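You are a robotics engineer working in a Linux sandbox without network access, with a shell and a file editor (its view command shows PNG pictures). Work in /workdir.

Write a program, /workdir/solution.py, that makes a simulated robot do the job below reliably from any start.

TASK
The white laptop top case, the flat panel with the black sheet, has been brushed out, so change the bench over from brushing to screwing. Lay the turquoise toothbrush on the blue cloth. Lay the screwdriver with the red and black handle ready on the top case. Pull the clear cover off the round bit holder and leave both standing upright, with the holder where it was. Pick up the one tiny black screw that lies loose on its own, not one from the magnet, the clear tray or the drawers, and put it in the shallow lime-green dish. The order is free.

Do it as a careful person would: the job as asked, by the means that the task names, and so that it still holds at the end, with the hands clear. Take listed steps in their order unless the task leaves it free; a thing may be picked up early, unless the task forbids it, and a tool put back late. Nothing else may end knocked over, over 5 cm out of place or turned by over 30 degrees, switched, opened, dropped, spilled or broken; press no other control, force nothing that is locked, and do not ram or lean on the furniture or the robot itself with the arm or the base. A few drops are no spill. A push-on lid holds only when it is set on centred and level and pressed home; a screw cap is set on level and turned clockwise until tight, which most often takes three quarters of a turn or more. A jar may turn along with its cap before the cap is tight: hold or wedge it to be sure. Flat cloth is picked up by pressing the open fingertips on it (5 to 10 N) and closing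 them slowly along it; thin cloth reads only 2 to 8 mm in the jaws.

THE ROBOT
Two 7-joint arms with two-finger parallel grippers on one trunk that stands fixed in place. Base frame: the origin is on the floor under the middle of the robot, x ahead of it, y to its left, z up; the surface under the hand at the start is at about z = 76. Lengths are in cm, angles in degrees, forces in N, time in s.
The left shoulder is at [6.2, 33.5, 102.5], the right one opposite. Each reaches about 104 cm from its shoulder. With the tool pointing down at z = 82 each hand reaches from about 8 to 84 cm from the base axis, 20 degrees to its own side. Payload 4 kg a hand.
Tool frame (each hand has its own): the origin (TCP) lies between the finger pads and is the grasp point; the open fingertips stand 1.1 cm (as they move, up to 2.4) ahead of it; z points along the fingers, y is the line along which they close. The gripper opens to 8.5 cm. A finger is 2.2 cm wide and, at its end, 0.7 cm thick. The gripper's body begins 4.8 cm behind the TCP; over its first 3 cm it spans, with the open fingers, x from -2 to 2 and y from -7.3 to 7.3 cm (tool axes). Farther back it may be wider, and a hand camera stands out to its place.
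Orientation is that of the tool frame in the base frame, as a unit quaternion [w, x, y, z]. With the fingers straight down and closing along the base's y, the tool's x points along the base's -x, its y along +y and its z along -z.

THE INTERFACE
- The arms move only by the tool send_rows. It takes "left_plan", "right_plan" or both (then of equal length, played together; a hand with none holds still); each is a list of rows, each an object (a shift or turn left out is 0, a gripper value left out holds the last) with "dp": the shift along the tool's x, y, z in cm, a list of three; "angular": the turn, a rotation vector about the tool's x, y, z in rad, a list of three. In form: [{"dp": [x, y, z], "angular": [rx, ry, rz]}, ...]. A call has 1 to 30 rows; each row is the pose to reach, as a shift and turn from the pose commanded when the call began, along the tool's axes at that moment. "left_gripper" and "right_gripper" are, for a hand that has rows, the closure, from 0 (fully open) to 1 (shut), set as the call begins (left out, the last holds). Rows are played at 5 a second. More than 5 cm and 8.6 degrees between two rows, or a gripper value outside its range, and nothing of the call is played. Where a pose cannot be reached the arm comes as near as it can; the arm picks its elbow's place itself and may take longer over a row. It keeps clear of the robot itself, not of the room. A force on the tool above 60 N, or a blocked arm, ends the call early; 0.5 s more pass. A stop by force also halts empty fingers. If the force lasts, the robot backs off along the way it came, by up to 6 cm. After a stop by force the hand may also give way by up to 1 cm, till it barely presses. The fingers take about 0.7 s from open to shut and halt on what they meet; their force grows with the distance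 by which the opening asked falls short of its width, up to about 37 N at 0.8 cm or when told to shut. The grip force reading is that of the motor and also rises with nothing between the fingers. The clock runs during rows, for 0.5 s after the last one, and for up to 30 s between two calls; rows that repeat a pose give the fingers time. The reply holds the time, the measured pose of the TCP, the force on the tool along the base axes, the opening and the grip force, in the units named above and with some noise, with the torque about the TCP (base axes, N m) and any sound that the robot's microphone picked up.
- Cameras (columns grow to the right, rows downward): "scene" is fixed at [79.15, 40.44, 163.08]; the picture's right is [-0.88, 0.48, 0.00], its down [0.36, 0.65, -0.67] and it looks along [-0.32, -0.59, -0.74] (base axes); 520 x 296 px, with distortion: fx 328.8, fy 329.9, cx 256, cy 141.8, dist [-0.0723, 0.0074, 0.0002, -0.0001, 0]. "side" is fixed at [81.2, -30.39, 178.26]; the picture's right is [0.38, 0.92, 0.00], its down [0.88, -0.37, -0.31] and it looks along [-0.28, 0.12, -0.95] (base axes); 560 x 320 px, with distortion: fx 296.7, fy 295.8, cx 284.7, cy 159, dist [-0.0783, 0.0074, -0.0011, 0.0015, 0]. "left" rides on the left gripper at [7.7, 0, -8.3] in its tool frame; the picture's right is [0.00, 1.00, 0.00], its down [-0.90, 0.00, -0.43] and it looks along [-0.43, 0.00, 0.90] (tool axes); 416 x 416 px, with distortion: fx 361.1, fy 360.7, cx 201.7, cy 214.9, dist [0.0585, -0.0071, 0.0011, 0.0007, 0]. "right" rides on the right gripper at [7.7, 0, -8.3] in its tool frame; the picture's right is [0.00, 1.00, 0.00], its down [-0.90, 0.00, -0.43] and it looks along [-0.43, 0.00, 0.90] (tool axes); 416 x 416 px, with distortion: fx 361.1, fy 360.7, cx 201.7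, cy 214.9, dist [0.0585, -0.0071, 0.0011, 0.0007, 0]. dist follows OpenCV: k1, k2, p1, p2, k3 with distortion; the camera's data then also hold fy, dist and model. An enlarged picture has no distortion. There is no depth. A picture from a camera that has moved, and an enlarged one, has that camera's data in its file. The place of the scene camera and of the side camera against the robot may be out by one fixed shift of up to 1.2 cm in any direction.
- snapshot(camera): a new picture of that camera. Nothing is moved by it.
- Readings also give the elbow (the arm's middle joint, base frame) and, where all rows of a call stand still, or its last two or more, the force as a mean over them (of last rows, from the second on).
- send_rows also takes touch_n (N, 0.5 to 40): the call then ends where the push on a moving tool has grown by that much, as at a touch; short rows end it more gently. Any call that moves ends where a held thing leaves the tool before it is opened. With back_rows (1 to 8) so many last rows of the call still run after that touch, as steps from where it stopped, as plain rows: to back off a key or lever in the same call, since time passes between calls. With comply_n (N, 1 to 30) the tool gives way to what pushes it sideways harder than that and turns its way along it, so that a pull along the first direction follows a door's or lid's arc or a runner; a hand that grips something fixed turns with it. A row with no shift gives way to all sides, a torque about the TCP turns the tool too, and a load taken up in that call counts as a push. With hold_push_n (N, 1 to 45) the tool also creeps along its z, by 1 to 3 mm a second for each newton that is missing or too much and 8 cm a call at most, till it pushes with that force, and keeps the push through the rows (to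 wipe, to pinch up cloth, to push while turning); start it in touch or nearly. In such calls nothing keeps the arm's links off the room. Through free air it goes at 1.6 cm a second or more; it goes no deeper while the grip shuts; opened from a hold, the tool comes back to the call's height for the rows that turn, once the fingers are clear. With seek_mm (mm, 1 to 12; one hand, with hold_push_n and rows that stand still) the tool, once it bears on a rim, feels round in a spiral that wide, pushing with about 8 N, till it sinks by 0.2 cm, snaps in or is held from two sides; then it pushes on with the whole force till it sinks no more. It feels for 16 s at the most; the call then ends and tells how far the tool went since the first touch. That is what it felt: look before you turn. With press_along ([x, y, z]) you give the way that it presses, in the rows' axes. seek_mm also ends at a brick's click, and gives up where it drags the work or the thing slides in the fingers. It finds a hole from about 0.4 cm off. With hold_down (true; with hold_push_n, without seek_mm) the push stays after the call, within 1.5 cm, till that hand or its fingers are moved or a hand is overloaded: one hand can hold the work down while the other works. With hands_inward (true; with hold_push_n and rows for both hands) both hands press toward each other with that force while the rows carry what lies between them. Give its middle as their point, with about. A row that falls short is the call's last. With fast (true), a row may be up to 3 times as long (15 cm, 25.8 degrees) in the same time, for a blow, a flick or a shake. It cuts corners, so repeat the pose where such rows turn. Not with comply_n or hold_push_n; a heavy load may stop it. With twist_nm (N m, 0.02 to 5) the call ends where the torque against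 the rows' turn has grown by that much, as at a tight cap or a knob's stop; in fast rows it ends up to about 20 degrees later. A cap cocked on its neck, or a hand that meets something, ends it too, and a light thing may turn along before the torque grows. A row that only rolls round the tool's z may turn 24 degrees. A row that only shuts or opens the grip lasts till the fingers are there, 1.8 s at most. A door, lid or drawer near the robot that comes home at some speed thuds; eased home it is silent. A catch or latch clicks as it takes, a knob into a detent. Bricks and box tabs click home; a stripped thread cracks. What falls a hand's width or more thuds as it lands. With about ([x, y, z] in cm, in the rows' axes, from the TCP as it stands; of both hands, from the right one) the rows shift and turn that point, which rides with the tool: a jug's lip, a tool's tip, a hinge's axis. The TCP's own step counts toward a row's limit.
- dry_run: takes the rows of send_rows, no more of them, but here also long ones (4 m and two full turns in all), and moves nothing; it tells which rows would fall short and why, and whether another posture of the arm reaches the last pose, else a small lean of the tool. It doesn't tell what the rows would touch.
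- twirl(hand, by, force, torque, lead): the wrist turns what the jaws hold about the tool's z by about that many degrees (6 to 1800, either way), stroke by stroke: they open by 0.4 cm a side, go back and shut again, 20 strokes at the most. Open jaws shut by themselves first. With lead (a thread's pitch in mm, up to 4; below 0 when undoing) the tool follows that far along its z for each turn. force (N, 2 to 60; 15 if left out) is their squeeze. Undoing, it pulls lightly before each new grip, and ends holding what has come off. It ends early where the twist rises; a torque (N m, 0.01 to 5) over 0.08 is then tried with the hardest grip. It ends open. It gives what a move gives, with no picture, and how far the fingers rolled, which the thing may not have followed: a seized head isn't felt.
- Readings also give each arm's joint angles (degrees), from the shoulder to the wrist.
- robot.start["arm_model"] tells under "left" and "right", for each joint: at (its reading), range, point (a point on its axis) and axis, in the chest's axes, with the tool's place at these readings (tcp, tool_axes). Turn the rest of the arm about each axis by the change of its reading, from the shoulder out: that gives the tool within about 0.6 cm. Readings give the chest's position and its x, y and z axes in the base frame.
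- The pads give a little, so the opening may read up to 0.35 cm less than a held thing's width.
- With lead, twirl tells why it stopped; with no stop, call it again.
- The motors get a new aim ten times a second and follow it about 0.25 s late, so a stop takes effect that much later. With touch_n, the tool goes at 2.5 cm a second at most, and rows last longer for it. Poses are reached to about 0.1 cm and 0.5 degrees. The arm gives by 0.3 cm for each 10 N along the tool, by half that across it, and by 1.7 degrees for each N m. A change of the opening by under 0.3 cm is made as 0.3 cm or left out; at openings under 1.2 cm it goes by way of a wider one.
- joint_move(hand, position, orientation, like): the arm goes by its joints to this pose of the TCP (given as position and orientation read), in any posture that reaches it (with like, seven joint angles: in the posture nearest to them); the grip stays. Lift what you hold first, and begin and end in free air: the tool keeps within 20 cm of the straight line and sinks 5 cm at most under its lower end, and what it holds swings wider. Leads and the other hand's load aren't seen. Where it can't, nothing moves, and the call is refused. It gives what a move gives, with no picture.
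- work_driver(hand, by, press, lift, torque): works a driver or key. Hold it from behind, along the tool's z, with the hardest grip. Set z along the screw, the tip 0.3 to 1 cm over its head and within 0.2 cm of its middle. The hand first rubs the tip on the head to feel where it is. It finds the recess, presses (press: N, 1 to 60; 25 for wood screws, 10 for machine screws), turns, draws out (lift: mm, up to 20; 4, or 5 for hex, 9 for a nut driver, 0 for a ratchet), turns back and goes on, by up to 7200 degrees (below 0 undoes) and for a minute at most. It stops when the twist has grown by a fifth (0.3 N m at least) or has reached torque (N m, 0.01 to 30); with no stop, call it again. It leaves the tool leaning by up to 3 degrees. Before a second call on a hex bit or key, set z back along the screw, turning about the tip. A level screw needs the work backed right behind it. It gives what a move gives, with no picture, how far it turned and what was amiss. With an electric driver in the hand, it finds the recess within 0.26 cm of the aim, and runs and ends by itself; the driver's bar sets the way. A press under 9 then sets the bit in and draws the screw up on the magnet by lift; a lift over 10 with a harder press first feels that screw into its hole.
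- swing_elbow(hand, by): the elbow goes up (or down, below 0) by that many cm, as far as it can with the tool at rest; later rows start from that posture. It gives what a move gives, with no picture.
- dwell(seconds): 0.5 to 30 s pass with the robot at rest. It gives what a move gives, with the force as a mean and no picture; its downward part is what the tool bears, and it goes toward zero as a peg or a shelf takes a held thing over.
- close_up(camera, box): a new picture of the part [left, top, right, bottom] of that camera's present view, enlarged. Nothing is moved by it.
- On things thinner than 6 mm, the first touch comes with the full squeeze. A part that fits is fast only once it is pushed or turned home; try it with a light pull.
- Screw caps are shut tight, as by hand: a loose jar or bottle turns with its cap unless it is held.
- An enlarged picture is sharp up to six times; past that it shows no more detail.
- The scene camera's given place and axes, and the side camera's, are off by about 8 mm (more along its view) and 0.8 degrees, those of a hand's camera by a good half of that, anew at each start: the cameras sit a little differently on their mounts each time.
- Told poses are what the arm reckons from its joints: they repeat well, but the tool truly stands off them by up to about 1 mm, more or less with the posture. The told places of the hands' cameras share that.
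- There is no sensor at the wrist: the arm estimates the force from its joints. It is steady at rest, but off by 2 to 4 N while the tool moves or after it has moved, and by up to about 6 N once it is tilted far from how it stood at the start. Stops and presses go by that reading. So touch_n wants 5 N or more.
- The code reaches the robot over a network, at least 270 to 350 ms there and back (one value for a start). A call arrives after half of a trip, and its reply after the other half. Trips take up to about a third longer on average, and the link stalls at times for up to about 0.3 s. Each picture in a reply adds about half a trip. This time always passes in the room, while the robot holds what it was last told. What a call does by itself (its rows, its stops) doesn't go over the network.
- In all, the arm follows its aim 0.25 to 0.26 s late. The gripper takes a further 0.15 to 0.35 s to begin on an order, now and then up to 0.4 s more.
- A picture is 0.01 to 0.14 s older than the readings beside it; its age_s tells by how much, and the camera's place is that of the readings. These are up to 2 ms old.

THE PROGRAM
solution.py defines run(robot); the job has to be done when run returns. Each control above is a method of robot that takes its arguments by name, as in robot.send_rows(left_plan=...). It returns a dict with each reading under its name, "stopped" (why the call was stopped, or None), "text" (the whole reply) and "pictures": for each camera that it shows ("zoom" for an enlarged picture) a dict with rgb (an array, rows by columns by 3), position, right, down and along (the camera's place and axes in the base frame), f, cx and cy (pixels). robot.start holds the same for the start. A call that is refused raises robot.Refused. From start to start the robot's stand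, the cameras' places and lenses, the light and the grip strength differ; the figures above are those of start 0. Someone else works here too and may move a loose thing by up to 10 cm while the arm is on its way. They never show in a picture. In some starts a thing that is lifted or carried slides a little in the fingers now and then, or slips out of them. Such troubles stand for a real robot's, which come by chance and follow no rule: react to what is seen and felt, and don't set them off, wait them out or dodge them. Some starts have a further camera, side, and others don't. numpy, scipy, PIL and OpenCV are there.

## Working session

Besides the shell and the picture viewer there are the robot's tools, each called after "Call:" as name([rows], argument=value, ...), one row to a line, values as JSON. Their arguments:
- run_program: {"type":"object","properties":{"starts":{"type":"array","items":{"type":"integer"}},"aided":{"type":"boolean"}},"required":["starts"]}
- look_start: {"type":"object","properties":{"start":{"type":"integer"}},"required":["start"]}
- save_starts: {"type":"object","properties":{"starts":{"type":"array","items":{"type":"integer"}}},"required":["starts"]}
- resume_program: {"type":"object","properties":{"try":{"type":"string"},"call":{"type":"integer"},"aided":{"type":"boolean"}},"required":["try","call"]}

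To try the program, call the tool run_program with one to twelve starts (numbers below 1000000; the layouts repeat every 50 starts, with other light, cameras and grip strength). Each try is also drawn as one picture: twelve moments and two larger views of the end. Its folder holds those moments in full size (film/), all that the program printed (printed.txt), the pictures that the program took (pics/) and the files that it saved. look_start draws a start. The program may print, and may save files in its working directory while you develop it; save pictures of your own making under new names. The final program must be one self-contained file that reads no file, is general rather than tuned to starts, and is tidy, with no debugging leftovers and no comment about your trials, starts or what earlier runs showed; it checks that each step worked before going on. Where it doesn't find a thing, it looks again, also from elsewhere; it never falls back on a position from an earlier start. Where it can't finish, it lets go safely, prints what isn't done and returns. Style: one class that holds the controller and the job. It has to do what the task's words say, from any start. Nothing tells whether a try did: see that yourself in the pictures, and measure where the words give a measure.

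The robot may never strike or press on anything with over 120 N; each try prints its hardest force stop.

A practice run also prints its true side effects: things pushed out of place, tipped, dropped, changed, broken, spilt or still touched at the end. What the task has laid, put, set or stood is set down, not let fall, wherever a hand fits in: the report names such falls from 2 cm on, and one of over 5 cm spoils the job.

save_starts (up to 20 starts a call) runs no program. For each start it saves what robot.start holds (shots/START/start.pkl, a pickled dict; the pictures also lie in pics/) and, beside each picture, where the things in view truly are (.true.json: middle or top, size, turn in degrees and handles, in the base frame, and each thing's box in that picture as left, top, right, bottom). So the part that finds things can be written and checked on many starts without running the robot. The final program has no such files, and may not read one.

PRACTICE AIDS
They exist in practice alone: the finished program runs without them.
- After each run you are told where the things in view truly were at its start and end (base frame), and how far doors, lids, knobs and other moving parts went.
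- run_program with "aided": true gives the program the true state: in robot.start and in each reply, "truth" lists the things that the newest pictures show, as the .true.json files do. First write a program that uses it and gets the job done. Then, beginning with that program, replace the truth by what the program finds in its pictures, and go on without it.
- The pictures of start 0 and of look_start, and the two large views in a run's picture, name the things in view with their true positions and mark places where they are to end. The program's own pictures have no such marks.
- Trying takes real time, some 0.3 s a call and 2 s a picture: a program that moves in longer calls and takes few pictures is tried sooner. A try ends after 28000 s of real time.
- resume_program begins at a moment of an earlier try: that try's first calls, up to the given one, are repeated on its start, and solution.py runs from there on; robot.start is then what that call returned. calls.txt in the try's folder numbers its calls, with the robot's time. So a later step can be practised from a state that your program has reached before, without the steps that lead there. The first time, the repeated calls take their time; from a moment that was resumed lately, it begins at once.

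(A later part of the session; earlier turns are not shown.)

```bash
cd /workdir && cat dev/main.py
```

```text
"""Changes the bench over from brushing to screwing.

The right hand's camera finds every thing from above. The right hand moves the screw, the screwdriver
and the toothbrush, and holds the bit holder down while the left hand pulls its cover off.
Lengths are in cm and angles in degrees. A hand's attitude is (heading, lean, roll): at (0, 0, 0) the
fingers point down with the camera ahead of them, and a lean swings them up toward the heading.
"""
import cv2
import numpy as np
from scipy.optimize import least_squares
from scipy.spatial.transform import Rotation

UP = np.array([0.0, 0.0, 1.0])
ROUNDS = 3
ATTEMPTS = 4

# The robot.
NOMINAL_TABLE = 76.0
UPPER_ARM, FOREARM, HAND = 42.1, 31.4, 31.0
FINGERS_DOWN = np.diag([1.0, -1.0, -1.0])
WIDE = 8.5
HALF_FINGER = 1.1
CAMERA_PLACE = np.array([7.7, 0.0, -8.3])
CAMERA_AIM = np.array([-0.432, 0.0, 0.902])
REST_BEARING = {'left': 20, 'right': 0}

# Places on the table to look at, as (bearing, distance) from the right shoulder.
SURVEY = ((-15, 54), (8, 72), (38, 62))
FURTHER_VIEWS = ((15, 50), (-12, 72), (28, 78), (50, 52), (-38, 55))
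LOOK_HEIGHT = 42.0
CARRY_HEIGHT = 3.2

# Hue and its spread, range of saturation, range of brightness (white is 1).
COLOURS = {
    'blue': (220, 20, 0.45, 1.0, 0.12, 9.0),
    'lime': (78, 24, 0.40, 1.0, 0.20, 9.0),
    'turquoise': (172, 22, 0.25, 1.0, 0.25, 9.0),
    'red': (354, 14, 0.50, 1.0, 0.28, 9.0),
    'wood': (32, 18, 0.22, 0.75, 0.15, 9.0),
    'pale': (0, 180, 0.0, 0.27, 0.40, 9.0),
    'grey': (0, 180, 0.0, 0.27, 0.34, 9.0),
    'black': (0, 180, 0.0, 1.0, 0.0, 0.33),
}

# Things that lie flat: height over the table, angle of symmetry, and coloured patches as
# (colour, start and end along the thing's heading, half width). Later patches cover earlier ones.
SHAPES = {
    'cloth': (0.4, 90, [('blue', -8.3, 8.3, 8.3)]),
    'dish': (1.6, 180, [('lime', -5.5, 5.5, 7.5)]),
    'top case': (0.8, 360, [('pale', -9.3, 9.3, 14.3), ('black', -1.8, 6.9, 12.5), ('grey', -0.7, 2.6, 6.6)]),
    'toothbrush': (1.1, 360, [('turquoise', -8.2, 6.0, 0.3), ('turquoise', -7.6, 2.2, 0.55),
                              ('turquoise', -6.5, -2.0, 0.75)]),
    'screwdriver': (1.0, 360, [('black', -7.8, -6.2, 0.5), ('red', -6.2, -4.7, 0.8), ('black', -2.0, 0.1, 0.6),
                               ('red', 0.1, 1.9, 0.7), ('black', 1.9, 3.0, 0.4)]),
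}

# Round things that stand: circles as (height, bright radius, darker radii, full contrast).
COVER_CIRCLES = ((4.2, 2.13, (2.01, 2.25), 0.1), (6.3, 1.74, (1.62, 1.86), 0.1), (7.0, 0.9, (0.78, 1.02), 0.1))
HOLDER_CIRCLES = ((4.7, 1.6, (2.6, 2.9), 0.4),)
COVER_SEAT = 2.8
COVER_GRIP_HEIGHT = 3.5
COVER_LIFT = 4.2
COVER_WIDTH = 4.3
HOLDER_WIDTH = 4.5

# What is carried: its half length, the grip point behind its middle, the opening to take it with,
# the widths it may read when held, and how far the fingertips ease off the surface round it.
TOOL_LEANS = (20, 25, 30, 35, 40, 45, 50, 10, 0)
LOADS = {
    'screw': dict(half=0.3, back=0.0, opening=2.0, widths=(0.1, 0.8), ease=0.0, leans=(0, 5, 10, 15, 20, 27, 35)),
    'screwdriver': dict(half=7.8, back=1.5, opening=3.6, widths=(0.9, 2.0), ease=0.3, leans=TOOL_LEANS),
    'toothbrush': dict(half=8.2, back=2.2, opening=3.6, widths=(0.6, 2.0), ease=0.3, leans=TOOL_LEANS),
}

# Where loads are laid: floor over the table, offset across the thing, angle against its sides.
BEDS = {'dish': (0.3, 0.0, 0), 'top case': (0.7, 7.0, 25), 'cloth': (0.4, 0.0, 45)}


def unit(heading):
    return np.array([np.cos(np.radians(heading)), np.sin(np.radians(heading)), 0.0])


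def gap(a, b):
    """The level distance between two points."""
    return np.hypot(a[0] - b[0], a[1] - b[1])


def nearest_turn(angle, period, toward):
    """The angle, plus whole periods, that is nearest to another."""
    return toward + (angle - toward + period / 2) % period - period / 2


def tool_axes(attitude):
    heading, lean, roll = attitude
    return Rotation.from_euler('ZXY', [heading, roll, -lean], degrees=True).as_matrix() @ FINGERS_DOWN


def finger_reach(opening):
    """How far the fingertips stand ahead of the TCP."""
    return 2.4 + 5.715 * (np.sqrt(1 - (opening / 11.43 - 0.103) ** 2) - 0.995)


def pinch_place(point, attitude, width):
    """The TCP's place at which the fingers' lowest edge is level with a point that the pads take."""
    inset = min(HALF_FINGER, 0.15 / np.tan(np.radians(max(attitude[1], 1))))
    return point - inset * unit(attitude[0]) - tool_axes(attitude) @ [-HALF_FINGER, 0, finger_reach(width)]


def grid(radius, scale):
    """Level offsets round a point, scale of them to a cm."""
    steps = np.arange(-int(radius * scale), int(radius * scale) + 1) / scale
    return np.stack(np.meshgrid(steps, steps, [0.0], indexing='ij'), -1)[:, :, 0]


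def band(inner, outer, scale):
    distance = np.linalg.norm(grid(outer, scale), axis=2)
    return ((distance >= inner) & (distance <= outer)).astype(np.uint8)


def mean_over(image, kernel):
    return cv2.filter2D(image.astype(np.float32), -1, kernel / kernel.sum())


def blur(image, sigma):
    return cv2.GaussianBlur(image.astype(np.float32), (0, 0), sigma)


def peaks(score, floor, spacing):
    tops = (score > floor) & (score == cv2.dilate(score, np.ones((spacing, spacing))))
    return list(zip(*np.nonzero(tops)))


def project(view, points):
    local = (points - view['eye']) @ view['axes']
    return local[..., :2] / np.maximum(local[..., 2:], 0.1) * view['focal'] + view['middle']


def chart(view, centre, radius, scale):
    """Redraws a view on the level plane through centre: its points, their colours, and which are seen."""
    points = centre + grid(radius, scale)
    pixels = project(view, points).clip(-9, 9999).astype(np.float32)
    seen = cv2.remap(view['clear'], pixels, None, cv2.INTER_NEAREST) > 0
    return points, cv2.remap(view['rgb'], pixels, None, cv2.INTER_LINEAR), seen


def coloured(rgb, colour):
    hue, spread, dull, vivid, dark, bright = COLOURS[colour]
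    h, s, v = cv2.split(cv2.cvtColor(rgb, cv2.COLOR_RGB2HSV))
    return (abs(nearest_turn(h, 360, hue) - hue) <= spread) & (s >= dull) & (s <= vivid) & (v >= dark) & (v <= bright)


def stencils(patches, heading, offsets):
    """Draws a shape's patches: a mask for each colour."""
    along, across = offsets @ unit(heading), offsets @ unit(heading + 90)
    masks = {patch[0]: np.zeros(along.shape, np.float32) for patch in patches}
    for colour, start, end, half in patches:
        inside = (along >= start) & (along <= end) & (abs(across) <= half)
        for name, mask in masks.items():
            mask[inside] = name == colour
    return masks


def lens(picture):
    matrix = [[picture['f'], 0, picture['cx']], [0, picture.get('fy', picture['f']), picture['cy']], [0, 0, 1]]
    return np.array(matrix, float), np.array(picture.get('dist', np.zeros(5)), float)


def camera_pose(picture, mount):
    """A camera's place and axes, corrected by a shift and a turn on its mount."""
    axes = np.stack([picture['right'], picture['down'], picture['along']], 1)
    return picture['position'] + axes @ mount[:3], axes @ Rotation.from_rotvec(mount[3:], degrees=True).as_matrix()


class BenchChangeover:
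    """The controller and the job. A step that cannot go on raises RuntimeError."""

    def __init__(self, robot):
        self.robot = robot
        self.state = dict(robot.start)
        chest = np.array(self.state['chest position'], float)
        self.shoulder = {hand: chest + self.state['arm_model'][hand]['point'][1] for hand in REST_BEARING}
        self.asked = {hand: WIDE for hand in REST_BEARING}
        self.table = NOMINAL_TABLE
        self.mount = np.zeros(6)
        self.gains = np.ones(3) / 200
        self.overviews = []
        self.places = {}

    # ---- The arms ----

    def pose(self, hand):
        w, x, y, z = self.state[hand + '_orientation']
        return np.array(self.state[hand + '_position'], float), Rotation.from_quat([x, y, z, w]).as_matrix()

    def attitude(self, hand):
        heading, roll, pitch = Rotation.from_matrix(self.pose(hand)[1] @ FINGERS_DOWN).as_euler('ZXY', degrees=True)
        return heading, -pitch, roll

    def width(self, hand):
        return self.state[hand + '_grip_width']

    def bearing(self, hand, point):
        x, y, _ = point - self.shoulder[hand]
        return np.degrees(np.arctan2(y, x))

    def above(self, point, height=0.0):
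        """The point at that height over the table."""
        return np.array([point[0], point[1], self.table + height])

    def outward(self, hand, bearing, distance, height=0.0):
        return self.above(self.shoulder[hand] + distance * unit(bearing), height)

    def reaches(self, hand, position, attitude):
        """Whether the arm takes this pose with its elbow up and its joints off their limits."""
        fingers = tool_axes(attitude)[:, 2]
        wrist = position - HAND * fingers
        arm = wrist - self.shoulder[hand]
        span = np.linalg.norm(arm)
        if not 30 < span < UPPER_ARM + FOREARM - 2:
            return False
        rise = np.arcsin(arm[2] / span) + np.arccos((UPPER_ARM**2 + span**2 - FOREARM**2) / (2 * UPPER_ARM * span))
        elbow = UPPER_ARM * (np.cos(rise) * unit(self.bearing(hand, wrist)) + np.sin(rise) * UP)
        return np.degrees(rise) < 82 and (arm - elbow) @ fingers > FOREARM * np.cos(np.radians(112))

    def move(self, hand, position, attitude=None, step=3.5, **options):
        """Swings the hand round its shoulder to a pose. Returns why it was stopped, or None."""
        attitude = self.attitude(hand) if attitude is None else attitude
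        shoulder = self.shoulder[hand]
        goal = np.array([self.bearing(hand, position), gap(position, shoulder), position[2] - self.table, *attitude])
        for _ in range(4):
            here, axes = self.pose(hand)
            start = np.array([self.bearing(hand, here), gap(here, shoulder), here[2] - self.table, *self.attitude(hand)])
            change = goal - start
            length = np.linalg.norm([np.radians(change[0]) * max(start[1], goal[1]), *change[1:3]])
            count = int(max(length / step, abs(change[3:]).sum() / 7.5)) + 1
            rows = [{'dp': ((self.outward(hand, *row[:3]) - here) @ axes).tolist(),
                     'angular': Rotation.from_matrix(axes.T @ tool_axes(row[3:])).as_rotvec().tolist()}
                    for row in np.linspace(start, goal, count + 1)[1:31]]
            self.state.update(self.robot.send_rows(**{hand + '_plan': rows}, **options))
            miss = np.linalg.norm(self.pose(hand)[0] - position)
            if self.state['stopped'] or (count == len(rows) and (miss < 0.25 or 'touch_n' in options)):
                return self.state['stopped']
        return 'it fell short' if miss > 1 else None

    def travel(self, hand, position, attitude=None, step=3.5):
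        """A move through free air, which has to arrive."""
        stopped = self.move(hand, position, attitude, step)
        if stopped:
            raise RuntimeError(f'the {hand} hand did not arrive: {stopped}')

    def lift(self, hand, height, step=1.0):
        return self.move(hand, self.pose(hand)[0] + height * UP, step=step)

    def touch_down(self, hand, contact, ease=0.0):
        """Lowers the hand till it, or what it holds, bears on something at about that place; then eases off."""
        if self.pose(hand)[0][2] > contact[2] + 2:
            self.move(hand, contact + 1.6 * UP, step=0.5, touch_n=6)
        for _ in range(3):
            before = self.pose(hand)[0][2]
            stopped = self.move(hand, contact - UP, step=0.1, touch_n=5)
            height = self.pose(hand)[0][2]
            if not stopped or height < contact[2] + 0.3 or before - height < 0.2:
                break
        if ease:
            self.lift(hand, ease)

    def grip(self, hand, opening):
        self.asked[hand] = opening
        still = [{'dp': [0, 0, 0]}] * 4
        self.state.update(self.robot.send_rows(**{hand + '_plan': still, hand + '_gripper': 1 - opening / WIDE}))

    def let_go(self, hand, contact, ease=0.0):
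        """Sets down whatever the hand grips, and opens it a little."""
        if self.width(hand) > self.asked[hand] + 0.1:
            self.touch_down(hand, contact, ease)
        self.grip(hand, min(self.width(hand) + 1.5, WIDE))

    def rest(self, hand):
        """Brings an empty hand to its resting pose, with the elbow up and the wrist unwound."""
        bearing = REST_BEARING[hand]
        position, attitude = self.outward(hand, bearing, 46, 31), (bearing, 0, 0)
        x, y, z, w = Rotation.from_matrix(tool_axes(attitude)).as_quat()
        try:
            self.state.update(self.robot.joint_move(hand=hand, position=position.tolist(), orientation=[w, x, y, z],
                                                    like=[-bearing, 22, 0, 77, 0, 81, 0]))
        except self.robot.Refused:
            self.move(hand, position, attitude)

    def clear_away(self, hand):
        """Takes an empty hand up from the table and opens it. A hand that lies flat backs out first."""
        position, (heading, lean, _) = self.pose(hand)[0], self.attitude(hand)
        if position[2] < self.table + 20:
            if lean > 57 and position[2] < self.table + 12:
                position = position - 7 * unit(heading) + 2 * UP
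                self.grip(hand, WIDE)
                self.travel(hand, position, step=1.5)
            self.move(hand, self.above(position, 15), step=2.5)
            self.travel(hand, *self.viewpoint(hand, position))
        if self.asked[hand] < WIDE:
            self.grip(hand, WIDE)

    # ---- The camera ----

    def viewpoint(self, hand, point, height=LOOK_HEIGHT):
        """A pose from which the hand's camera looks at a place, as nearly straight down as it can."""
        bearing = self.bearing(hand, point)
        point = self.outward(hand, bearing, np.clip(gap(point, self.shoulder[hand]), 36, 90))
        for turn, lean in ((0, 25), (0, 30), (35, 25), (70, 25), (0, 35), (0, 40), (70, 15), (0, 45)):
            attitude = (bearing + turn, lean, 0)
            aim = tool_axes(attitude) @ CAMERA_AIM
            position = point + aim * height / aim[2] - tool_axes(attitude) @ CAMERA_PLACE
            if self.reaches(hand, position, attitude):
                return position, attitude
        raise RuntimeError('there is no pose to look from')

    def snapshot(self):
        """A picture of the right hand's camera, once the hand has come to rest."""
        self.state.update(self.robot.dwell(seconds=0.5))
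        return self.robot.snapshot(camera='right')['pictures']['right']

    def develop(self, picture):
        """Makes a view of a picture: undistorted, colour-balanced, and with the fingers masked."""
        matrix, distortion = lens(picture)
        rgb = picture['rgb'] * self.gains
        layers = cv2.undistort(np.dstack([rgb, np.ones(rgb.shape[:2])]).astype(np.float32), matrix, distortion)
        eye, axes = camera_pose(picture, self.mount)
< truncated lines 328-457 >
...), 1)
        around = band(0.6, 1.5, scale)
        core, ground = blur(value, 0.1 * scale), cv2.erode(blur(value, 0.15 * scale), around)
        smooth = blur(rgb, 0.15 * scale)
        bare = ~seen | coloured(smooth, 'grey') | coloured(smooth, 'wood') | coloured(smooth, 'lime')
        alone = (mean_over(bare, around) > 0.8) & (mean_over(seen, band(0, 0.45, scale)) > 0.99)
        contrast = (1 - core / (ground + 0.01)) * alone
        specks, n = [], int(0.8 * scale)
        for i, j in peaks(contrast[n:-n, n:-n], 0.2, scale + 1):
            patch, at = np.s_[i:i + 2 * n + 1, j:j + 2 * n + 1], (i + n, j + n)
            dark = blur(value[patch], 0.05 * scale) < (core[at] + ground[at]) / 2
            labels = cv2.connectedComponents(dark.astype(np.uint8))[1]
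            speck = points[patch][labels == labels[n, n]]
            length = 2 * cv2.minEnclosingCircle(speck[:, :2].astype(np.float32))[1]
            specks.append((contrast[at], speck.mean(0), length))
        return specks

    def pale_discs(self, view):
        """Pale patches of the bit holder's size amid bare wood, as (score, place)."""
        scale = 5
        points, rgb, seen = chart(view, self.above(view['eye'], 3), 36, scale)
        pallor = 2 * np.log(rgb[..., 2] + 0.03) - np.log(rgb[..., 0] + 0.03)
        wood, around = coloured(rgb, 'wood') & seen, band(3, 6, scale)
        share = mean_over(wood, around)
        ground = mean_over(pallor * wood, around) / np.maximum(share, 0.01)
        core = cv2.erode(blur(np.where(seen & ~coloured(rgb, 'blue'), pallor, -3), 0.3 * scale), band(0, 1.4, scale))
        score = np.clip(core - ground, 0, 1.2) * share**2
        return [(score[at], points[at]) for at in peaks(score, 0.12, 6 * scale + 1)]

    def candidates(self, name, views):
        """The likeliest places of a thing in some views, the best first."""
        rated = []
        for view in views:
            if name in SHAPES:
                middle, _, fit, share = self.fit_shape(view, name, view['eye'], 32)
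                rated += [(fit * share, middle)] * bool(fit > 0.45 and share > 0.15)
            elif name == 'screw':
                rated += [(contrast - 2 * max(length - 0.55, 0), place)
                          for contrast, place, length in self.dark_specks(view, view['eye'], 32, 12)
                          if not self.within('top case', place)]
            else:
                rated += self.pale_discs(view)
        places = [place for _, place in sorted(rated, key=lambda entry: -entry[0])]
        return [place for k, place in enumerate(places) if all(gap(place, other) > 1 for other in places[:k])][:4]

    def confirm(self, name, view, near):
        """Makes sure of a thing at about this place in the present view. Returns (place, heading) or None."""
        if name in SHAPES:
            view = self.enlarge(view, near, 11) if name in LOADS else view
            middle, heading, fit, share = self.fit_shape(view, name, near, 3)
            return (middle, heading) if fit > 0.6 and share > 0.15 else None
        if name == 'screw':
            for contrast, place, length in self.dark_specks(self.enlarge(view, near, 3), near, 2.5, 30):
                slant = gap(place, view['eye']) / (view['eye'][2] - place[2])
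                if contrast > 0.3 and 0.33 < length < 0.63 + 0.6 * slant:
                    return place, None
            return None
        place, fit = self.fit_circles(view, HOLDER_CIRCLES, near, 2.5)
        cover = self.standing_cover(view, near, 0)
        if name == 'cover':
            return None if cover is None else (cover, None)
        return (place, None) if fit > 0.7 and cover is None else None

    def sight(self, name, point):
        view = self.look_at(point)
        return next(filter(None, (self.confirm(name, view, near) for near in self.candidates(name, [view]))), None)

    def locate(self, name):
        """Finds a thing afresh: first where it was last seen, then from all round. Ends looking down on it."""
        likely = [self.places[name][0]] if name in self.places else self.candidates(name, self.overviews)
        for point in likely + [self.outward('right', *place) for place in SURVEY + FURTHER_VIEWS]:
            found = self.sight(name, point)
            if found and gap(found[0], point) > 4:
                found = self.sight(name, found[0])
            if found:
                self.places[name] = found
                return found[0]
        raise RuntimeError(f'the {name} was not found')

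    # ---- The screw, the screwdriver and the toothbrush ----

    def holds(self, name):
        least, most = LOADS[name]['widths']
        return least < self.width('right') < most

    def within(self, bed, point):
        """Whether a point is inside the outline of a bed, as that was last seen."""
        if bed not in self.places:
            return False
        (centre, turn), (_, _, half_length, half_width) = self.places[bed], SHAPES[bed][2][0]
        return abs((point - centre) @ unit(turn)) < half_length and abs((point - centre) @ unit(turn + 90)) < half_width

    def lies_on(self, name, bed):
        middle, heading = self.places[name]
        return all(self.within(bed, middle + end * LOADS[name]['half'] * unit(heading or 0)) for end in (-1, 1))

    def taking_pose(self, name, back, lean, roll):
        middle, heading = self.places[name]
        bearing = self.bearing('right', middle)
        heading = bearing if heading is None else heading
        attitude = (nearest_turn(heading, 180, bearing), lean, roll)
        return pinch_place(self.above(middle - back * unit(heading)), attitude, 1), attitude

    def laying_pose(self, bed, back, lean):
        (centre, turn), (floor, across, angle) = self.places[bed], BEDS[bed]
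        middle = self.above(centre + across * unit(turn + 90), floor)
        attitude = (nearest_turn(turn + angle, 90, self.bearing('right', middle)), lean, 0)
        return pinch_place(middle - back * unit(attitude[0]), attitude, 1), attitude

    def choose_tilt(self, name, bed, back):
        """A lean and roll with which the hand can both take a thing and lay it level on its bed."""
        for roll in (0, 10, -10, 20, -20):
            for lean in LOADS[name]['leans']:
                poses = self.taking_pose(name, back, lean, roll), self.laying_pose(bed, 0, lean)
                if all(self.reaches('right', position + CARRY_HEIGHT * UP, attitude) for position, attitude in poses):
                    return lean, roll
        raise RuntimeError(f'the {name} or the {bed} is out of reach')

    def take(self, name, back, lean, roll):
        """Checks from close by that a thing is still there, and picks it up. Returns whether it is held."""
        opening = LOADS[name]['opening']
        self.grip('right', opening)
        contact, attitude = self.taking_pose(name, back, lean, roll)
        self.travel('right', contact + 4.5 * UP, attitude)
        found = self.confirm(name, self.look(), self.places[name][0])
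        if not found or gap(found[0], self.places[name][0]) > 1.5:
            return False
        self.places[name] = found
        contact, attitude = self.taking_pose(name, back, lean, roll)
        self.travel('right', contact + 3 * UP, attitude, step=1)
        self.touch_down('right', contact, LOADS[name]['ease'])
        self.grip('right', 0)
        if not self.holds(name):
            self.grip('right', opening)
            return False
        self.lift('right', CARRY_HEIGHT)
        return self.holds(name)

    def carry(self, name, contact, attitude):
        """Takes a held thing low over the bench to a place. Returns whether it got there."""
        stopped = self.move('right', contact + CARRY_HEIGHT * UP, attitude, step=2)
        self.places[name] = (self.pose('right')[0], None)
        if stopped and self.holds(name):
            raise RuntimeError(f'the {name} could not be carried: {stopped}')
        return self.holds(name)

    def bed_in_place(self, bed):
        """Whether a bed, seen past the loaded hand, still is where it was found."""
        view, (centre, turn) = self.look(), self.places[bed]
        stays = self.fit_shape(view, bed, centre, 0.6, [turn])[2]
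        place, _, moved, _ = self.fit_shape(view, bed, centre, 6, [turn])
        return stays > 0.6 and (gap(place, centre) < 2 or moved < stays + 0.05)

    def transfer(self, name, bed, back):
        lean, roll = self.choose_tilt(name, bed, back)
        if not self.take(name, back, lean, roll):
            return
        origin = self.taking_pose(name, back, lean, roll)
        back *= np.sign(unit(origin[1][0]) @ unit(self.places[name][1] or 0))
        contact, attitude = self.laying_pose(bed, back, lean)
        if not self.carry(name, contact, attitude):
            return
        if self.bed_in_place(bed):
            self.let_go('right', contact, LOADS[name]['ease'])
        elif self.carry(name, *origin):
            self.let_go('right', origin[0], LOADS[name]['ease'])

    def deliver(self, name, bed):
        """Sees to it that a thing lies on its bed. Returns whether it already did."""
        for attempt in range(ATTEMPTS + 1):
            self.locate(bed)
            self.locate(name)
            if self.lies_on(name, bed):
                return attempt == 0
            if attempt < ATTEMPTS:
                self.transfer(name, bed, LOADS[name]['back'] * (1, 1, 1.7, 0.4)[attempt])
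        raise RuntimeError(f'the {name} does not lie on the {bed}')

    # ---- The bit holder and its cover ----

    def free_spot(self, view, holder, heading):
        """A place on bare wood beside the holder, on the left hand's side of it."""
        scale, radius = 3, 20
        points, rgb, seen = chart(view, holder, radius, scale)
        free = (coloured(blur(rgb, 1), 'wood') & seen) | (np.linalg.norm(points - holder, axis=2) < 5.5)
        room = cv2.distanceTransform(cv2.medianBlur(free.astype(np.uint8), 7), cv2.DIST_L2, 5) / scale
        for needed in (5, 3.5):
            for distance in (8.7, 11, 14):
                for turn in (30, 15, 45, 0, -20, -40, -60, -80):
                    offset = -distance * unit(heading + turn)
                    if room[tuple(np.round((offset[:2] + radius) * scale).astype(int))] > needed:
                        return holder + offset
        raise RuntimeError('there is no free place for the cover')

    def hold_holder(self, holder, pull_heading):
        """Grips the holder's foot, under the cover, with the right hand. Returns whether it is held."""
        for turn in (125, 140, 110, 155, 170):
            attitude = (pull_heading + turn, 63, 0)
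            contact = pinch_place(holder + 0.4 * unit(attitude[0]), attitude, HOLDER_WIDTH)
            outside = contact - 7 * unit(attitude[0])
            if self.reaches('right', contact, attitude) and self.reaches('right', outside + 16 * UP, attitude):
                break
        else:
            raise RuntimeError('the bit holder is out of reach')
        self.travel('right', outside + 16 * UP, attitude)
        self.travel('right', outside + 4 * UP, attitude)
        place = self.standing_cover(self.look(), holder, COVER_SEAT)
        if place is None or gap(place, holder) > 0.7:
            return False
        if self.move('right', contact + 0.8 * UP, attitude, step=0.5, touch_n=8):
            return False
        self.grip('right', HOLDER_WIDTH + 1.2)
        self.touch_down('right', contact, 0.3)
        self.grip('right', HOLDER_WIDTH + 0.4)
        self.grip('right', 0)
        return abs(self.width('right') - HOLDER_WIDTH) < 0.4

    def move_cover(self, holder, heading, spot):
        """Pulls the cover straight up with the left hand and stands it on the table."""
        attitude = (heading, 65, 0)
        offset = COVER_GRIP_HEIGHT * UP - 0.6 * tool_axes(attitude)[:, 2]
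        seated = holder + COVER_SEAT * UP + offset
        self.travel('left', seated - 9 * unit(heading) + 10 * UP, attitude)
        self.travel('left', seated - 6 * unit(heading), attitude)
        if self.move('left', seated, attitude, step=0.5, touch_n=8):
            return
        self.grip('left', COVER_WIDTH + 0.4)
        self.grip('left', COVER_WIDTH - 0.7)
        for position, step in ((seated + UP, 0.1), (seated + COVER_LIFT * UP, 0.5)):
            stopped = self.move('left', position, attitude, step)
            if stopped or abs(self.width('right') - HOLDER_WIDTH) > 0.4:
                self.let_go('left', seated)
                return
        self.places['cover'] = (spot, None)
        if not self.move('left', spot + offset + (COVER_SEAT + COVER_LIFT) * UP, attitude, step=1.5):
            self.let_go('left', spot + offset)

    def uncover(self):
        """Sees to it that holder and cover stand apart. Returns whether they already did."""
        for attempt in range(ATTEMPTS + 1):
            holder = self.locate('bit holder')
            view = self.look()
            place = self.standing_cover(view, holder, COVER_SEAT)
            if place is None:
                self.locate('cover')
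                return attempt == 0
            if attempt < ATTEMPTS:
                heading = self.bearing('left', place)
                spot = self.free_spot(view, place, heading)
                if self.hold_holder(place, heading):
                    self.move_cover(place, heading, spot)
                self.free_hands()
        raise RuntimeError('the cover is still on the holder')

    # ---- The job ----

    def free_hands(self):
        """Lets go of everything where it is, and brings both hands clear of the bench."""
        for hand in ('left', 'right'):
            position = self.pose(hand)[0]
            if position[2] < self.table + 20:
                self.let_go(hand, self.above(position, 2.5))
                self.clear_away(hand)
                self.rest(hand)

    def run(self):
        steps = {
            'lay the screwdriver on the top case': lambda: self.deliver('screwdriver', 'top case'),
            'lay the toothbrush on the cloth': lambda: self.deliver('toothbrush', 'cloth'),
            'put the screw in the dish': lambda: self.deliver('screw', 'dish'),
            'stand the cover beside the bit holder': self.uncover,
        }
        self.rest('left')
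        self.rest('right')
        self.survey()
        for _ in range(ROUNDS):
            troubles, settled = {}, True
            for title, step in steps.items():
                try:
                    settled &= step()
                except (RuntimeError, self.robot.Refused) as trouble:
                    troubles[title] = trouble
                    self.free_hands()
            if settled and not troubles:
                break
        for title, trouble in troubles.items():
            print(f'Not done: {title} ({trouble}).')
        if not troubles:
            print('The bench is changed over.')


def run(robot):
    BenchChangeover(robot).run()
```

```bash
cd /workdir && cat dev/wrap.py dev/sumup.py dev/ed.py dev/off.py /tmp/t4.py; ls runs | tail -30
```

```text
import pickle, time, functools, traceback
np.set_printoptions(precision=2, suppress=True, linewidth=250)
LOG = open('log.txt', 'w')


def show(x):
    if isinstance(x, dict): return 'view' if 'eye' in x else str(x)
    if isinstance(x, (list, tuple)): return '(' + ' '.join(show(y) for y in x) + ')' if x is not COVER_CIRCLES and x is not HOLDER_CIRCLES else 'C%d' % len(x)
    if isinstance(x, (float, np.floating)): return '%.2f' % x
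    if isinstance(x, str): return x[:90]
    return str(x)


class Tap:
    def __init__(self, robot):
        self.r = robot; self.start = robot.start; self.Refused = robot.Refused; self.n = 0

    def __getattr__(self, k):
        def f(**a):
            self.n += 1
            r = getattr(self.r, k)(**a)
            if r.get('heard'): print('   HEARD', r['heard'], file=LOG)
            return r
        return f


def logged(name):
    f = getattr(BenchChangeover, name)
    def g(self, *a, **k):
        try:
            r = f(self, *a, **k)
        except Exception as e:
            print('RAISE', name, repr(e), file=LOG, flush=True); raise
        extra = ''
        if name in ('move', 'grip', 'rest'):
            h = a[0]; s = self.state
            extra = f"at {self.pose(h)[0]} F {s[h + '_ft_force']} w {self.width(h)} j {np.round(s[h + '_joint angles']).astype(int)} t {s['clock']}"
        if name == 'develop':
            pickle.dump(dict(picture=a[0], mount=self.mount, table=self.table, gains=self.gains, state={k: v for k, v in self.state.items() if k != 'pictures'}), open(f'v{self.robot.n:03d}_{a[0]["position"][1]:.0f}.pkl', 'wb'))
            return r
        if name in ('fit_shape', 'dark_specks') and a[-2] == 32 if name == 'dark_specks' else name == 'fit_shape' and a[3] == 32: return r
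        if name in ('calibrate', 'balance'): a = (); extra = show((self.mount, self.table, self.gains * 200))
        print(f'#{self.robot.n}', name, show(a), k or '', '->', show(r), extra, file=LOG, flush=True)
        return r
    setattr(BenchChangeover, name, g)


for _n in list(vars(BenchChangeover)):
    if _n[0] != '_' and _n not in 'pose attitude width bearing above outward reaches travel lift viewpoint snapshot look look_at enlarge clear_away holds taking_pose laying_pose run within pale_discs sight touch_down let_go'.split():
        logged(_n)


def run(robot):
    BenchChangeover(Tap(robot)).run()
import sys,glob,re
for d in sorted(glob.glob(f'/workdir/runs/{sys.argv[1]}_*')):
    L=open(d+'/log.txt').read().split('\n'); o=[]
    for l in L:
        m=re.match(r'#\d+ (\w+) (.*?) +-> (.*)',l)
        if l.startswith('RAISE'): o.append(l[:90])
        if not m: continue
        n,a,r=m.groups(); r=r.strip()
        if n in('take','carry','bed_in_place','hold_holder') and r!='True': o.append(l.split()[0]+n+a[:12]+' FAIL')
        if n=='move' and not r.startswith('None') and 'as was asked' not in r: o.append(l.split()[0]+r[:70])
        if n=='confirm' and r=='None': o.append(l.split()[0]+'no'+a[:10])
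    f=lambda k:[float(x) for l in L for x in re.findall(k,l)]
    mn=lambda v:(min(v) if v else None)
    print(d[-12:],'z',f(r'calibrate.*\] ([\d.]+) \[')[:1],'fits',[mn(f(r'fit_shape \(view '+n+r'.*-> .* ([\d.]+) [\d.]+\) $')) for n in('top','screwd','cloth','tooth','dish')],'C3',f(r'C3.* ([\d.]+)\) $'),'C1',f(r'C1.* ([\d.]+)\) $'),'sp',re.findall(r'\(([\d.]+) \[[^\]]*\] ([\d.]+)\)','\n'.join(l for l in L if 'dark_specks' in l)).__repr__().replace("'",'').replace(' ',''),*o)
class E:
    def __init__(s,f='/workdir/dev/main.py'): s.f=f; s.s=open(f).read()
    def rep(s,a,b):
        assert s.s.count(a)==1,(s.s.count(a),a)
        s.s=s.s.replace(a,b); s.w()
    def cut(s,a,b,new=''):
        i=s.s.index(a); j=s.s.index(b,i); s.s=s.s[:i]+new+s.s[j:]; s.w()
    def w(s): open(s.f,'w').write(s.s)
import pickle,glob,types,numpy as np,cv2,data
from main import *
import main
np.set_printoptions(precision=2,suppress=True,linewidth=200)
START=pickle.load(open('/workdir/shots/1/start.pkl','rb'))
def job(): return BenchChangeover(types.SimpleNamespace(start=START))
def old(run):
    J=job(); x=data.cal(run); J.mount=x[:6]; J.table=x[6]; J.balance(data.pics(run,'survey'))
    def V(*names):
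        out=[]
        for n in names:
            for p in data.pics(run,n):
                J.state.update(p['state']); v=J.develop(p); v['truth']={t['name']:t for t in p['truth']}; out.append(v)
        return out
    return J,V
def load(f):
    d=pickle.load(open(f,'rb')); J=job(); J.mount,J.table,J.gains=d['mount'],d['table'],d['gains']; J.state.update(d['state']); return J,J.develop(d['picture'])
import sys; sys.path.insert(0,'/workdir/dev')
from off import *
J=job()
for h in (38,40,42,46,50):
    o=[]
    for r in range(30,100,3):
        try: p,a=J.viewpoint('right',J.outward('right',10,r),h); o.append('%d:%d/%.0f'%(r,a[1],p[2]-76))
        except RuntimeError: o.append('%d:-'%r)
    print(h,*o)
for H in ((46,-40),(51,-50),(51,-40),(46,-45),(56,-45),(51,-45)):
    H=np.array([*H,76.])
    for n,o in {'toothbrush':(25,20.7,37),'cloth':(6.3,53.8,1.5),'screwdriver':(16.1,38,0),'top case':(37.3,27.9,-3),'dish':(4,18,0),'screw':(22,7,None)}.items(): J.places[n]=(H+[o[0],o[1],0],o[2])
    print(H,[J.choose_tilt(n,b,LOADS[n]['back']) for n,b in (('screwdriver','top case'),('toothbrush','cloth'),('screw','dish'))],end=' ')
    b=J.bearing('left',H)
    for t in (125,140,110):
        a=(b+t,63,0); c=pinch_place(H,a,4.5); print([int(J.reaches('right',c-d*unit(a[0])+z*UP,a)) for d,z in ((0,0),(7,4),(7,16))],end='')
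    print(J.reaches('left',H+7*UP,(b,65,0)))
008_start3
008_start4
008_start6
008_start7
009_start11
009_start13
009_start16
009_start18
009_start2
009_start20
009_start23
009_start9
010_start2
010_start20
010_start5
010_start8
011_start2
011_start5
012_start0
012_start1
012_start10
012_start11
012_start12
012_start14
012_start15
012_start16
012_start17
012_start3
012_start4
012_start7
```

```bash
cd /workdir && sed -n 322,462p dev/main.py
```

```text
        """Makes a view of a picture: undistorted, colour-balanced, and with the fingers masked."""
        matrix, distortion = lens(picture)
        rgb = picture['rgb'] * self.gains
        layers = cv2.undistort(np.dstack([rgb, np.ones(rgb.shape[:2])]).astype(np.float32), matrix, distortion)
        eye, axes = camera_pose(picture, self.mount)
        view = {'eye': eye, 'axes': axes, 'focal': matrix.diagonal()[:2], 'middle': matrix[:2, 2],
                'rgb': layers[..., :3].copy(), 'clear': (layers[..., 3] > 0.99).astype(np.uint8)}
        position, tool = self.pose('right')
        finger = np.array([[1.4, -0.25, 0.1], [1.4, 1.1, 0.1], [1.5, -0.25, -4], [2.1, 4.5, -5.5], [2.1, 0, -6]])
        finger += [0, self.width('right') / 2, finger_reach(self.width('right'))]
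        for side in (-1, 1):
            corners = position + np.vstack([finger * [1, side, 1], finger * [-1, side, 1]]) @ tool.T
            cv2.fillConvexPoly(view['clear'], cv2.convexHull(project(view, corners).astype(np.int32)), 0)
        return view

    def look(self):
        return self.develop(self.snapshot())

    def look_at(self, point):
        self.clear_away('right')
        joints = self.state['right_joint angles']
        if joints[1] < 0 or abs(joints[2]) > 35:
            self.rest('right')
        self.travel('right', *self.viewpoint('right', point))
        return self.look()

    def enlarge(self, view, point, radius):
        """An enlarged part of the present view."""
        size = len(view['rgb'])
        half = max(view['focal'][0] * radius / np.linalg.norm(point - view['eye']), size / 12)
        if half > size / 3:
            return view
        u, v = np.clip(project(view, point), half, size - half)
        box = [int(u - half), int(v - half), int(u + half), int(v + half)]
        return self.develop(self.robot.close_up(camera='right', box=box)['pictures']['zoom'])

    def calibrate(self, pictures):
        """Finds how the camera sits on its mount, and the table's height, from marks that pictures share."""
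        def landing(picture, rays, guess):
            eye, axes = camera_pose(picture, guess[:6])
            rays = rays @ axes.T
            return eye[:2] + rays[:, :2] * (NOMINAL_TABLE + guess[6] - eye[2]) / rays[:, 2:]

        def misfit(guess):
            apart = [(landing(*first, guess) - landing(*second, guess)).ravel() for first, second in pairs]
            return np.concatenate(apart + [0.05 * guess])

        guess, marks, pairs = np.zeros(7), [], []
        sift = cv2.SIFT_create(1500, contrastThreshold=0.012)
        for picture in pictures:
            keys, looks = sift.detectAndCompute(cv2.cvtColor(picture['rgb'], cv2.COLOR_RGB2GRAY), None)
            if len(keys) < 10:
                continue
            pixels = np.array([[key.pt] for key in keys]) - 0.25
            rays = np.c_[cv2.undistortPoints(pixels, *lens(picture))[:, 0], np.ones(len(keys))]
            for other, other_rays, other_looks in marks:
                matches = cv2.BFMatcher().knnMatch(looks, other_looks, k=2)
                matches = [best for best, second in matches if best.distance < 0.8 * second.distance]
                ours, theirs = rays[[m.queryIdx for m in matches]], other_rays[[m.trainIdx for m in matches]]
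                near = np.linalg.norm(landing(picture, ours, guess) - landing(other, theirs, guess), axis=1) < 3
                if near.sum() > 5:
                    pairs.append(((picture, ours[near]), (other, theirs[near])))
            marks.append((picture, rays, looks))
        for tolerance in (0.5, 0.15, 0.05):
            guess = least_squares(misfit, guess, loss='cauchy', f_scale=tolerance).x
        self.mount, self.table = guess[:6], NOMINAL_TABLE + guess[6]

    def balance(self, pictures):
        """Sets the colour gains so that the palest things on the bench are white."""
        pixels = np.concatenate([picture['rgb'].reshape(-1, 3) for picture in pictures]).astype(float)
        unclipped = pixels[pixels.max(1) < 250]
        white = unclipped[unclipped.min(1) >= np.percentile(unclipped.min(1), 94)].mean(0)
        self.gains = white.min() / white / np.percentile(pixels.min(1), 97)

    def survey(self):
        """Looks the bench over and calibrates the camera on those pictures."""
        turned = [(self.outward('right', 8, 50, 31), (8 + turn, 0, 0)) for turn in (80, -80)]
        over = [self.viewpoint('right', self.outward('right', *place), 50) for place in SURVEY]
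        pictures = [self.robot.start['pictures']['right']]
        for pose in turned + over:
            self.move('right', *pose)
            pictures.append(self.snapshot())
        self.calibrate(pictures)
        self.balance(pictures[-len(over):])
        self.overviews = [self.develop(picture) for picture in pictures[-len(over):]]

    # ---- Finding things ----

    def fit_shape(self, view, name, near, radius, headings=None):
        """Fits a flat thing's patches. Returns its middle, heading, the fit and the share that is in view."""
        height, symmetry, patches = SHAPES[name]
        size = max(np.hypot(max(-start, end), half) for _, start, end, half in patches)
        middle = self.above(near, height)
        headings = np.arange(0, symmetry, 6) if headings is None else headings
        for scale in (32 / size, 96 / size):
            points, rgb, seen = chart(view, middle, radius + size, scale)
            offsets = grid(size, scale)
            votes = {patch[0]: (2 * coloured(rgb, patch[0]) - 1) * seen for patch in patches}
            soft = {colour: blur(vote, 1.2) for colour, vote in votes.items()}
            trials = []
            for heading in headings:
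                masks = stencils(patches, heading, offsets)
                score = sum(cv2.matchTemplate(soft[c], mask / mask.sum(), cv2.TM_CCORR) for c, mask in masks.items())
                trials.append((score.max(), np.unravel_index(score.argmax(), score.shape), heading, masks))
            _, (i, j), heading, masks = max(trials, key=lambda trial: trial[0])
            n = len(offsets)
            middle, radius, headings = points[i + n // 2, j + n // 2], min(radius, size / 10), heading + np.arange(-4, 5)
        cast = [votes[colour][i:i + n, j:j + n][mask > 0] for colour, mask in masks.items()]
        fit = min((vote > 0).sum() / max((vote != 0).sum(), 1) for vote in cast)
        return middle, heading, fit, min((vote != 0).mean() for vote in cast)

    def fit_circles(self, view, circles, near, radius, foot=0.0):
        """Fits a standing round thing, sector by sector. Returns its place on the table and the fit."""
        scale, margin, score = 18, 3, 0
        for height, bright, darker, contrast in circles:
            points, rgb, seen = chart(view, self.above(near, foot + height), radius + margin, scale)
            light = np.where(seen, np.log(rgb[..., 1] + rgb[..., 2] + 0.1), np.float32('nan'))
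            window, middle = (len(light) - 2 * margin * scale,) * 2, (len(light) - 1) / 2
            for sector in np.arange(0, 360, 6).reshape(12, -1):
                line, *sides = [np.mean([cv2.getRectSubPix(light, window, tuple(middle + unit(a)[1::-1] * r * scale))
                                         for a in sector], axis=0) for r in (bright, *darker)]
                score += np.nan_to_num((line - np.max(sides, axis=0)) / contrast).clip(0, 1) / 12 / len(circles)
        i, j = np.unravel_index((score + blur(score, 3)).argmax(), score.shape)
        return self.above(points[i + margin * scale, j + margin * scale]), score[i, j]

    def standing_cover(self, view, near, foot):
        """The cover's place if it stands near there, that high over the table, in the present view; else None."""
        view = self.enlarge(view, self.above(near, foot + 5), 6)
        place, fit = self.fit_circles(view, COVER_CIRCLES, near, 3, foot)
        return place if fit > 0.46 else None

    def dark_specks(self, view, near, radius, scale):
        """Dark specks that lie alone on the mat, the wood or the dish, as (contrast, place, length)."""
        points, rgb, seen = chart(view, self.above(near, 0.45), radius, scale)
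        value = np.where(seen, rgb.max(2), 1)
        around = band(0.6, 1.5, scale)
        core, ground = blur(value, 0.1 * scale), cv2.erode(blur(value, 0.15 * scale), around)
        smooth = blur(rgb, 0.15 * scale)
        bare = ~seen | coloured(smooth, 'grey') | coloured(smooth, 'wood') | coloured(smooth, 'lime')
        alone = (mean_over(bare, around) > 0.8) & (mean_over(seen, band(0, 0.45, scale)) > 0.99)
        contrast = (1 - core / (ground + 0.01)) * alone
```

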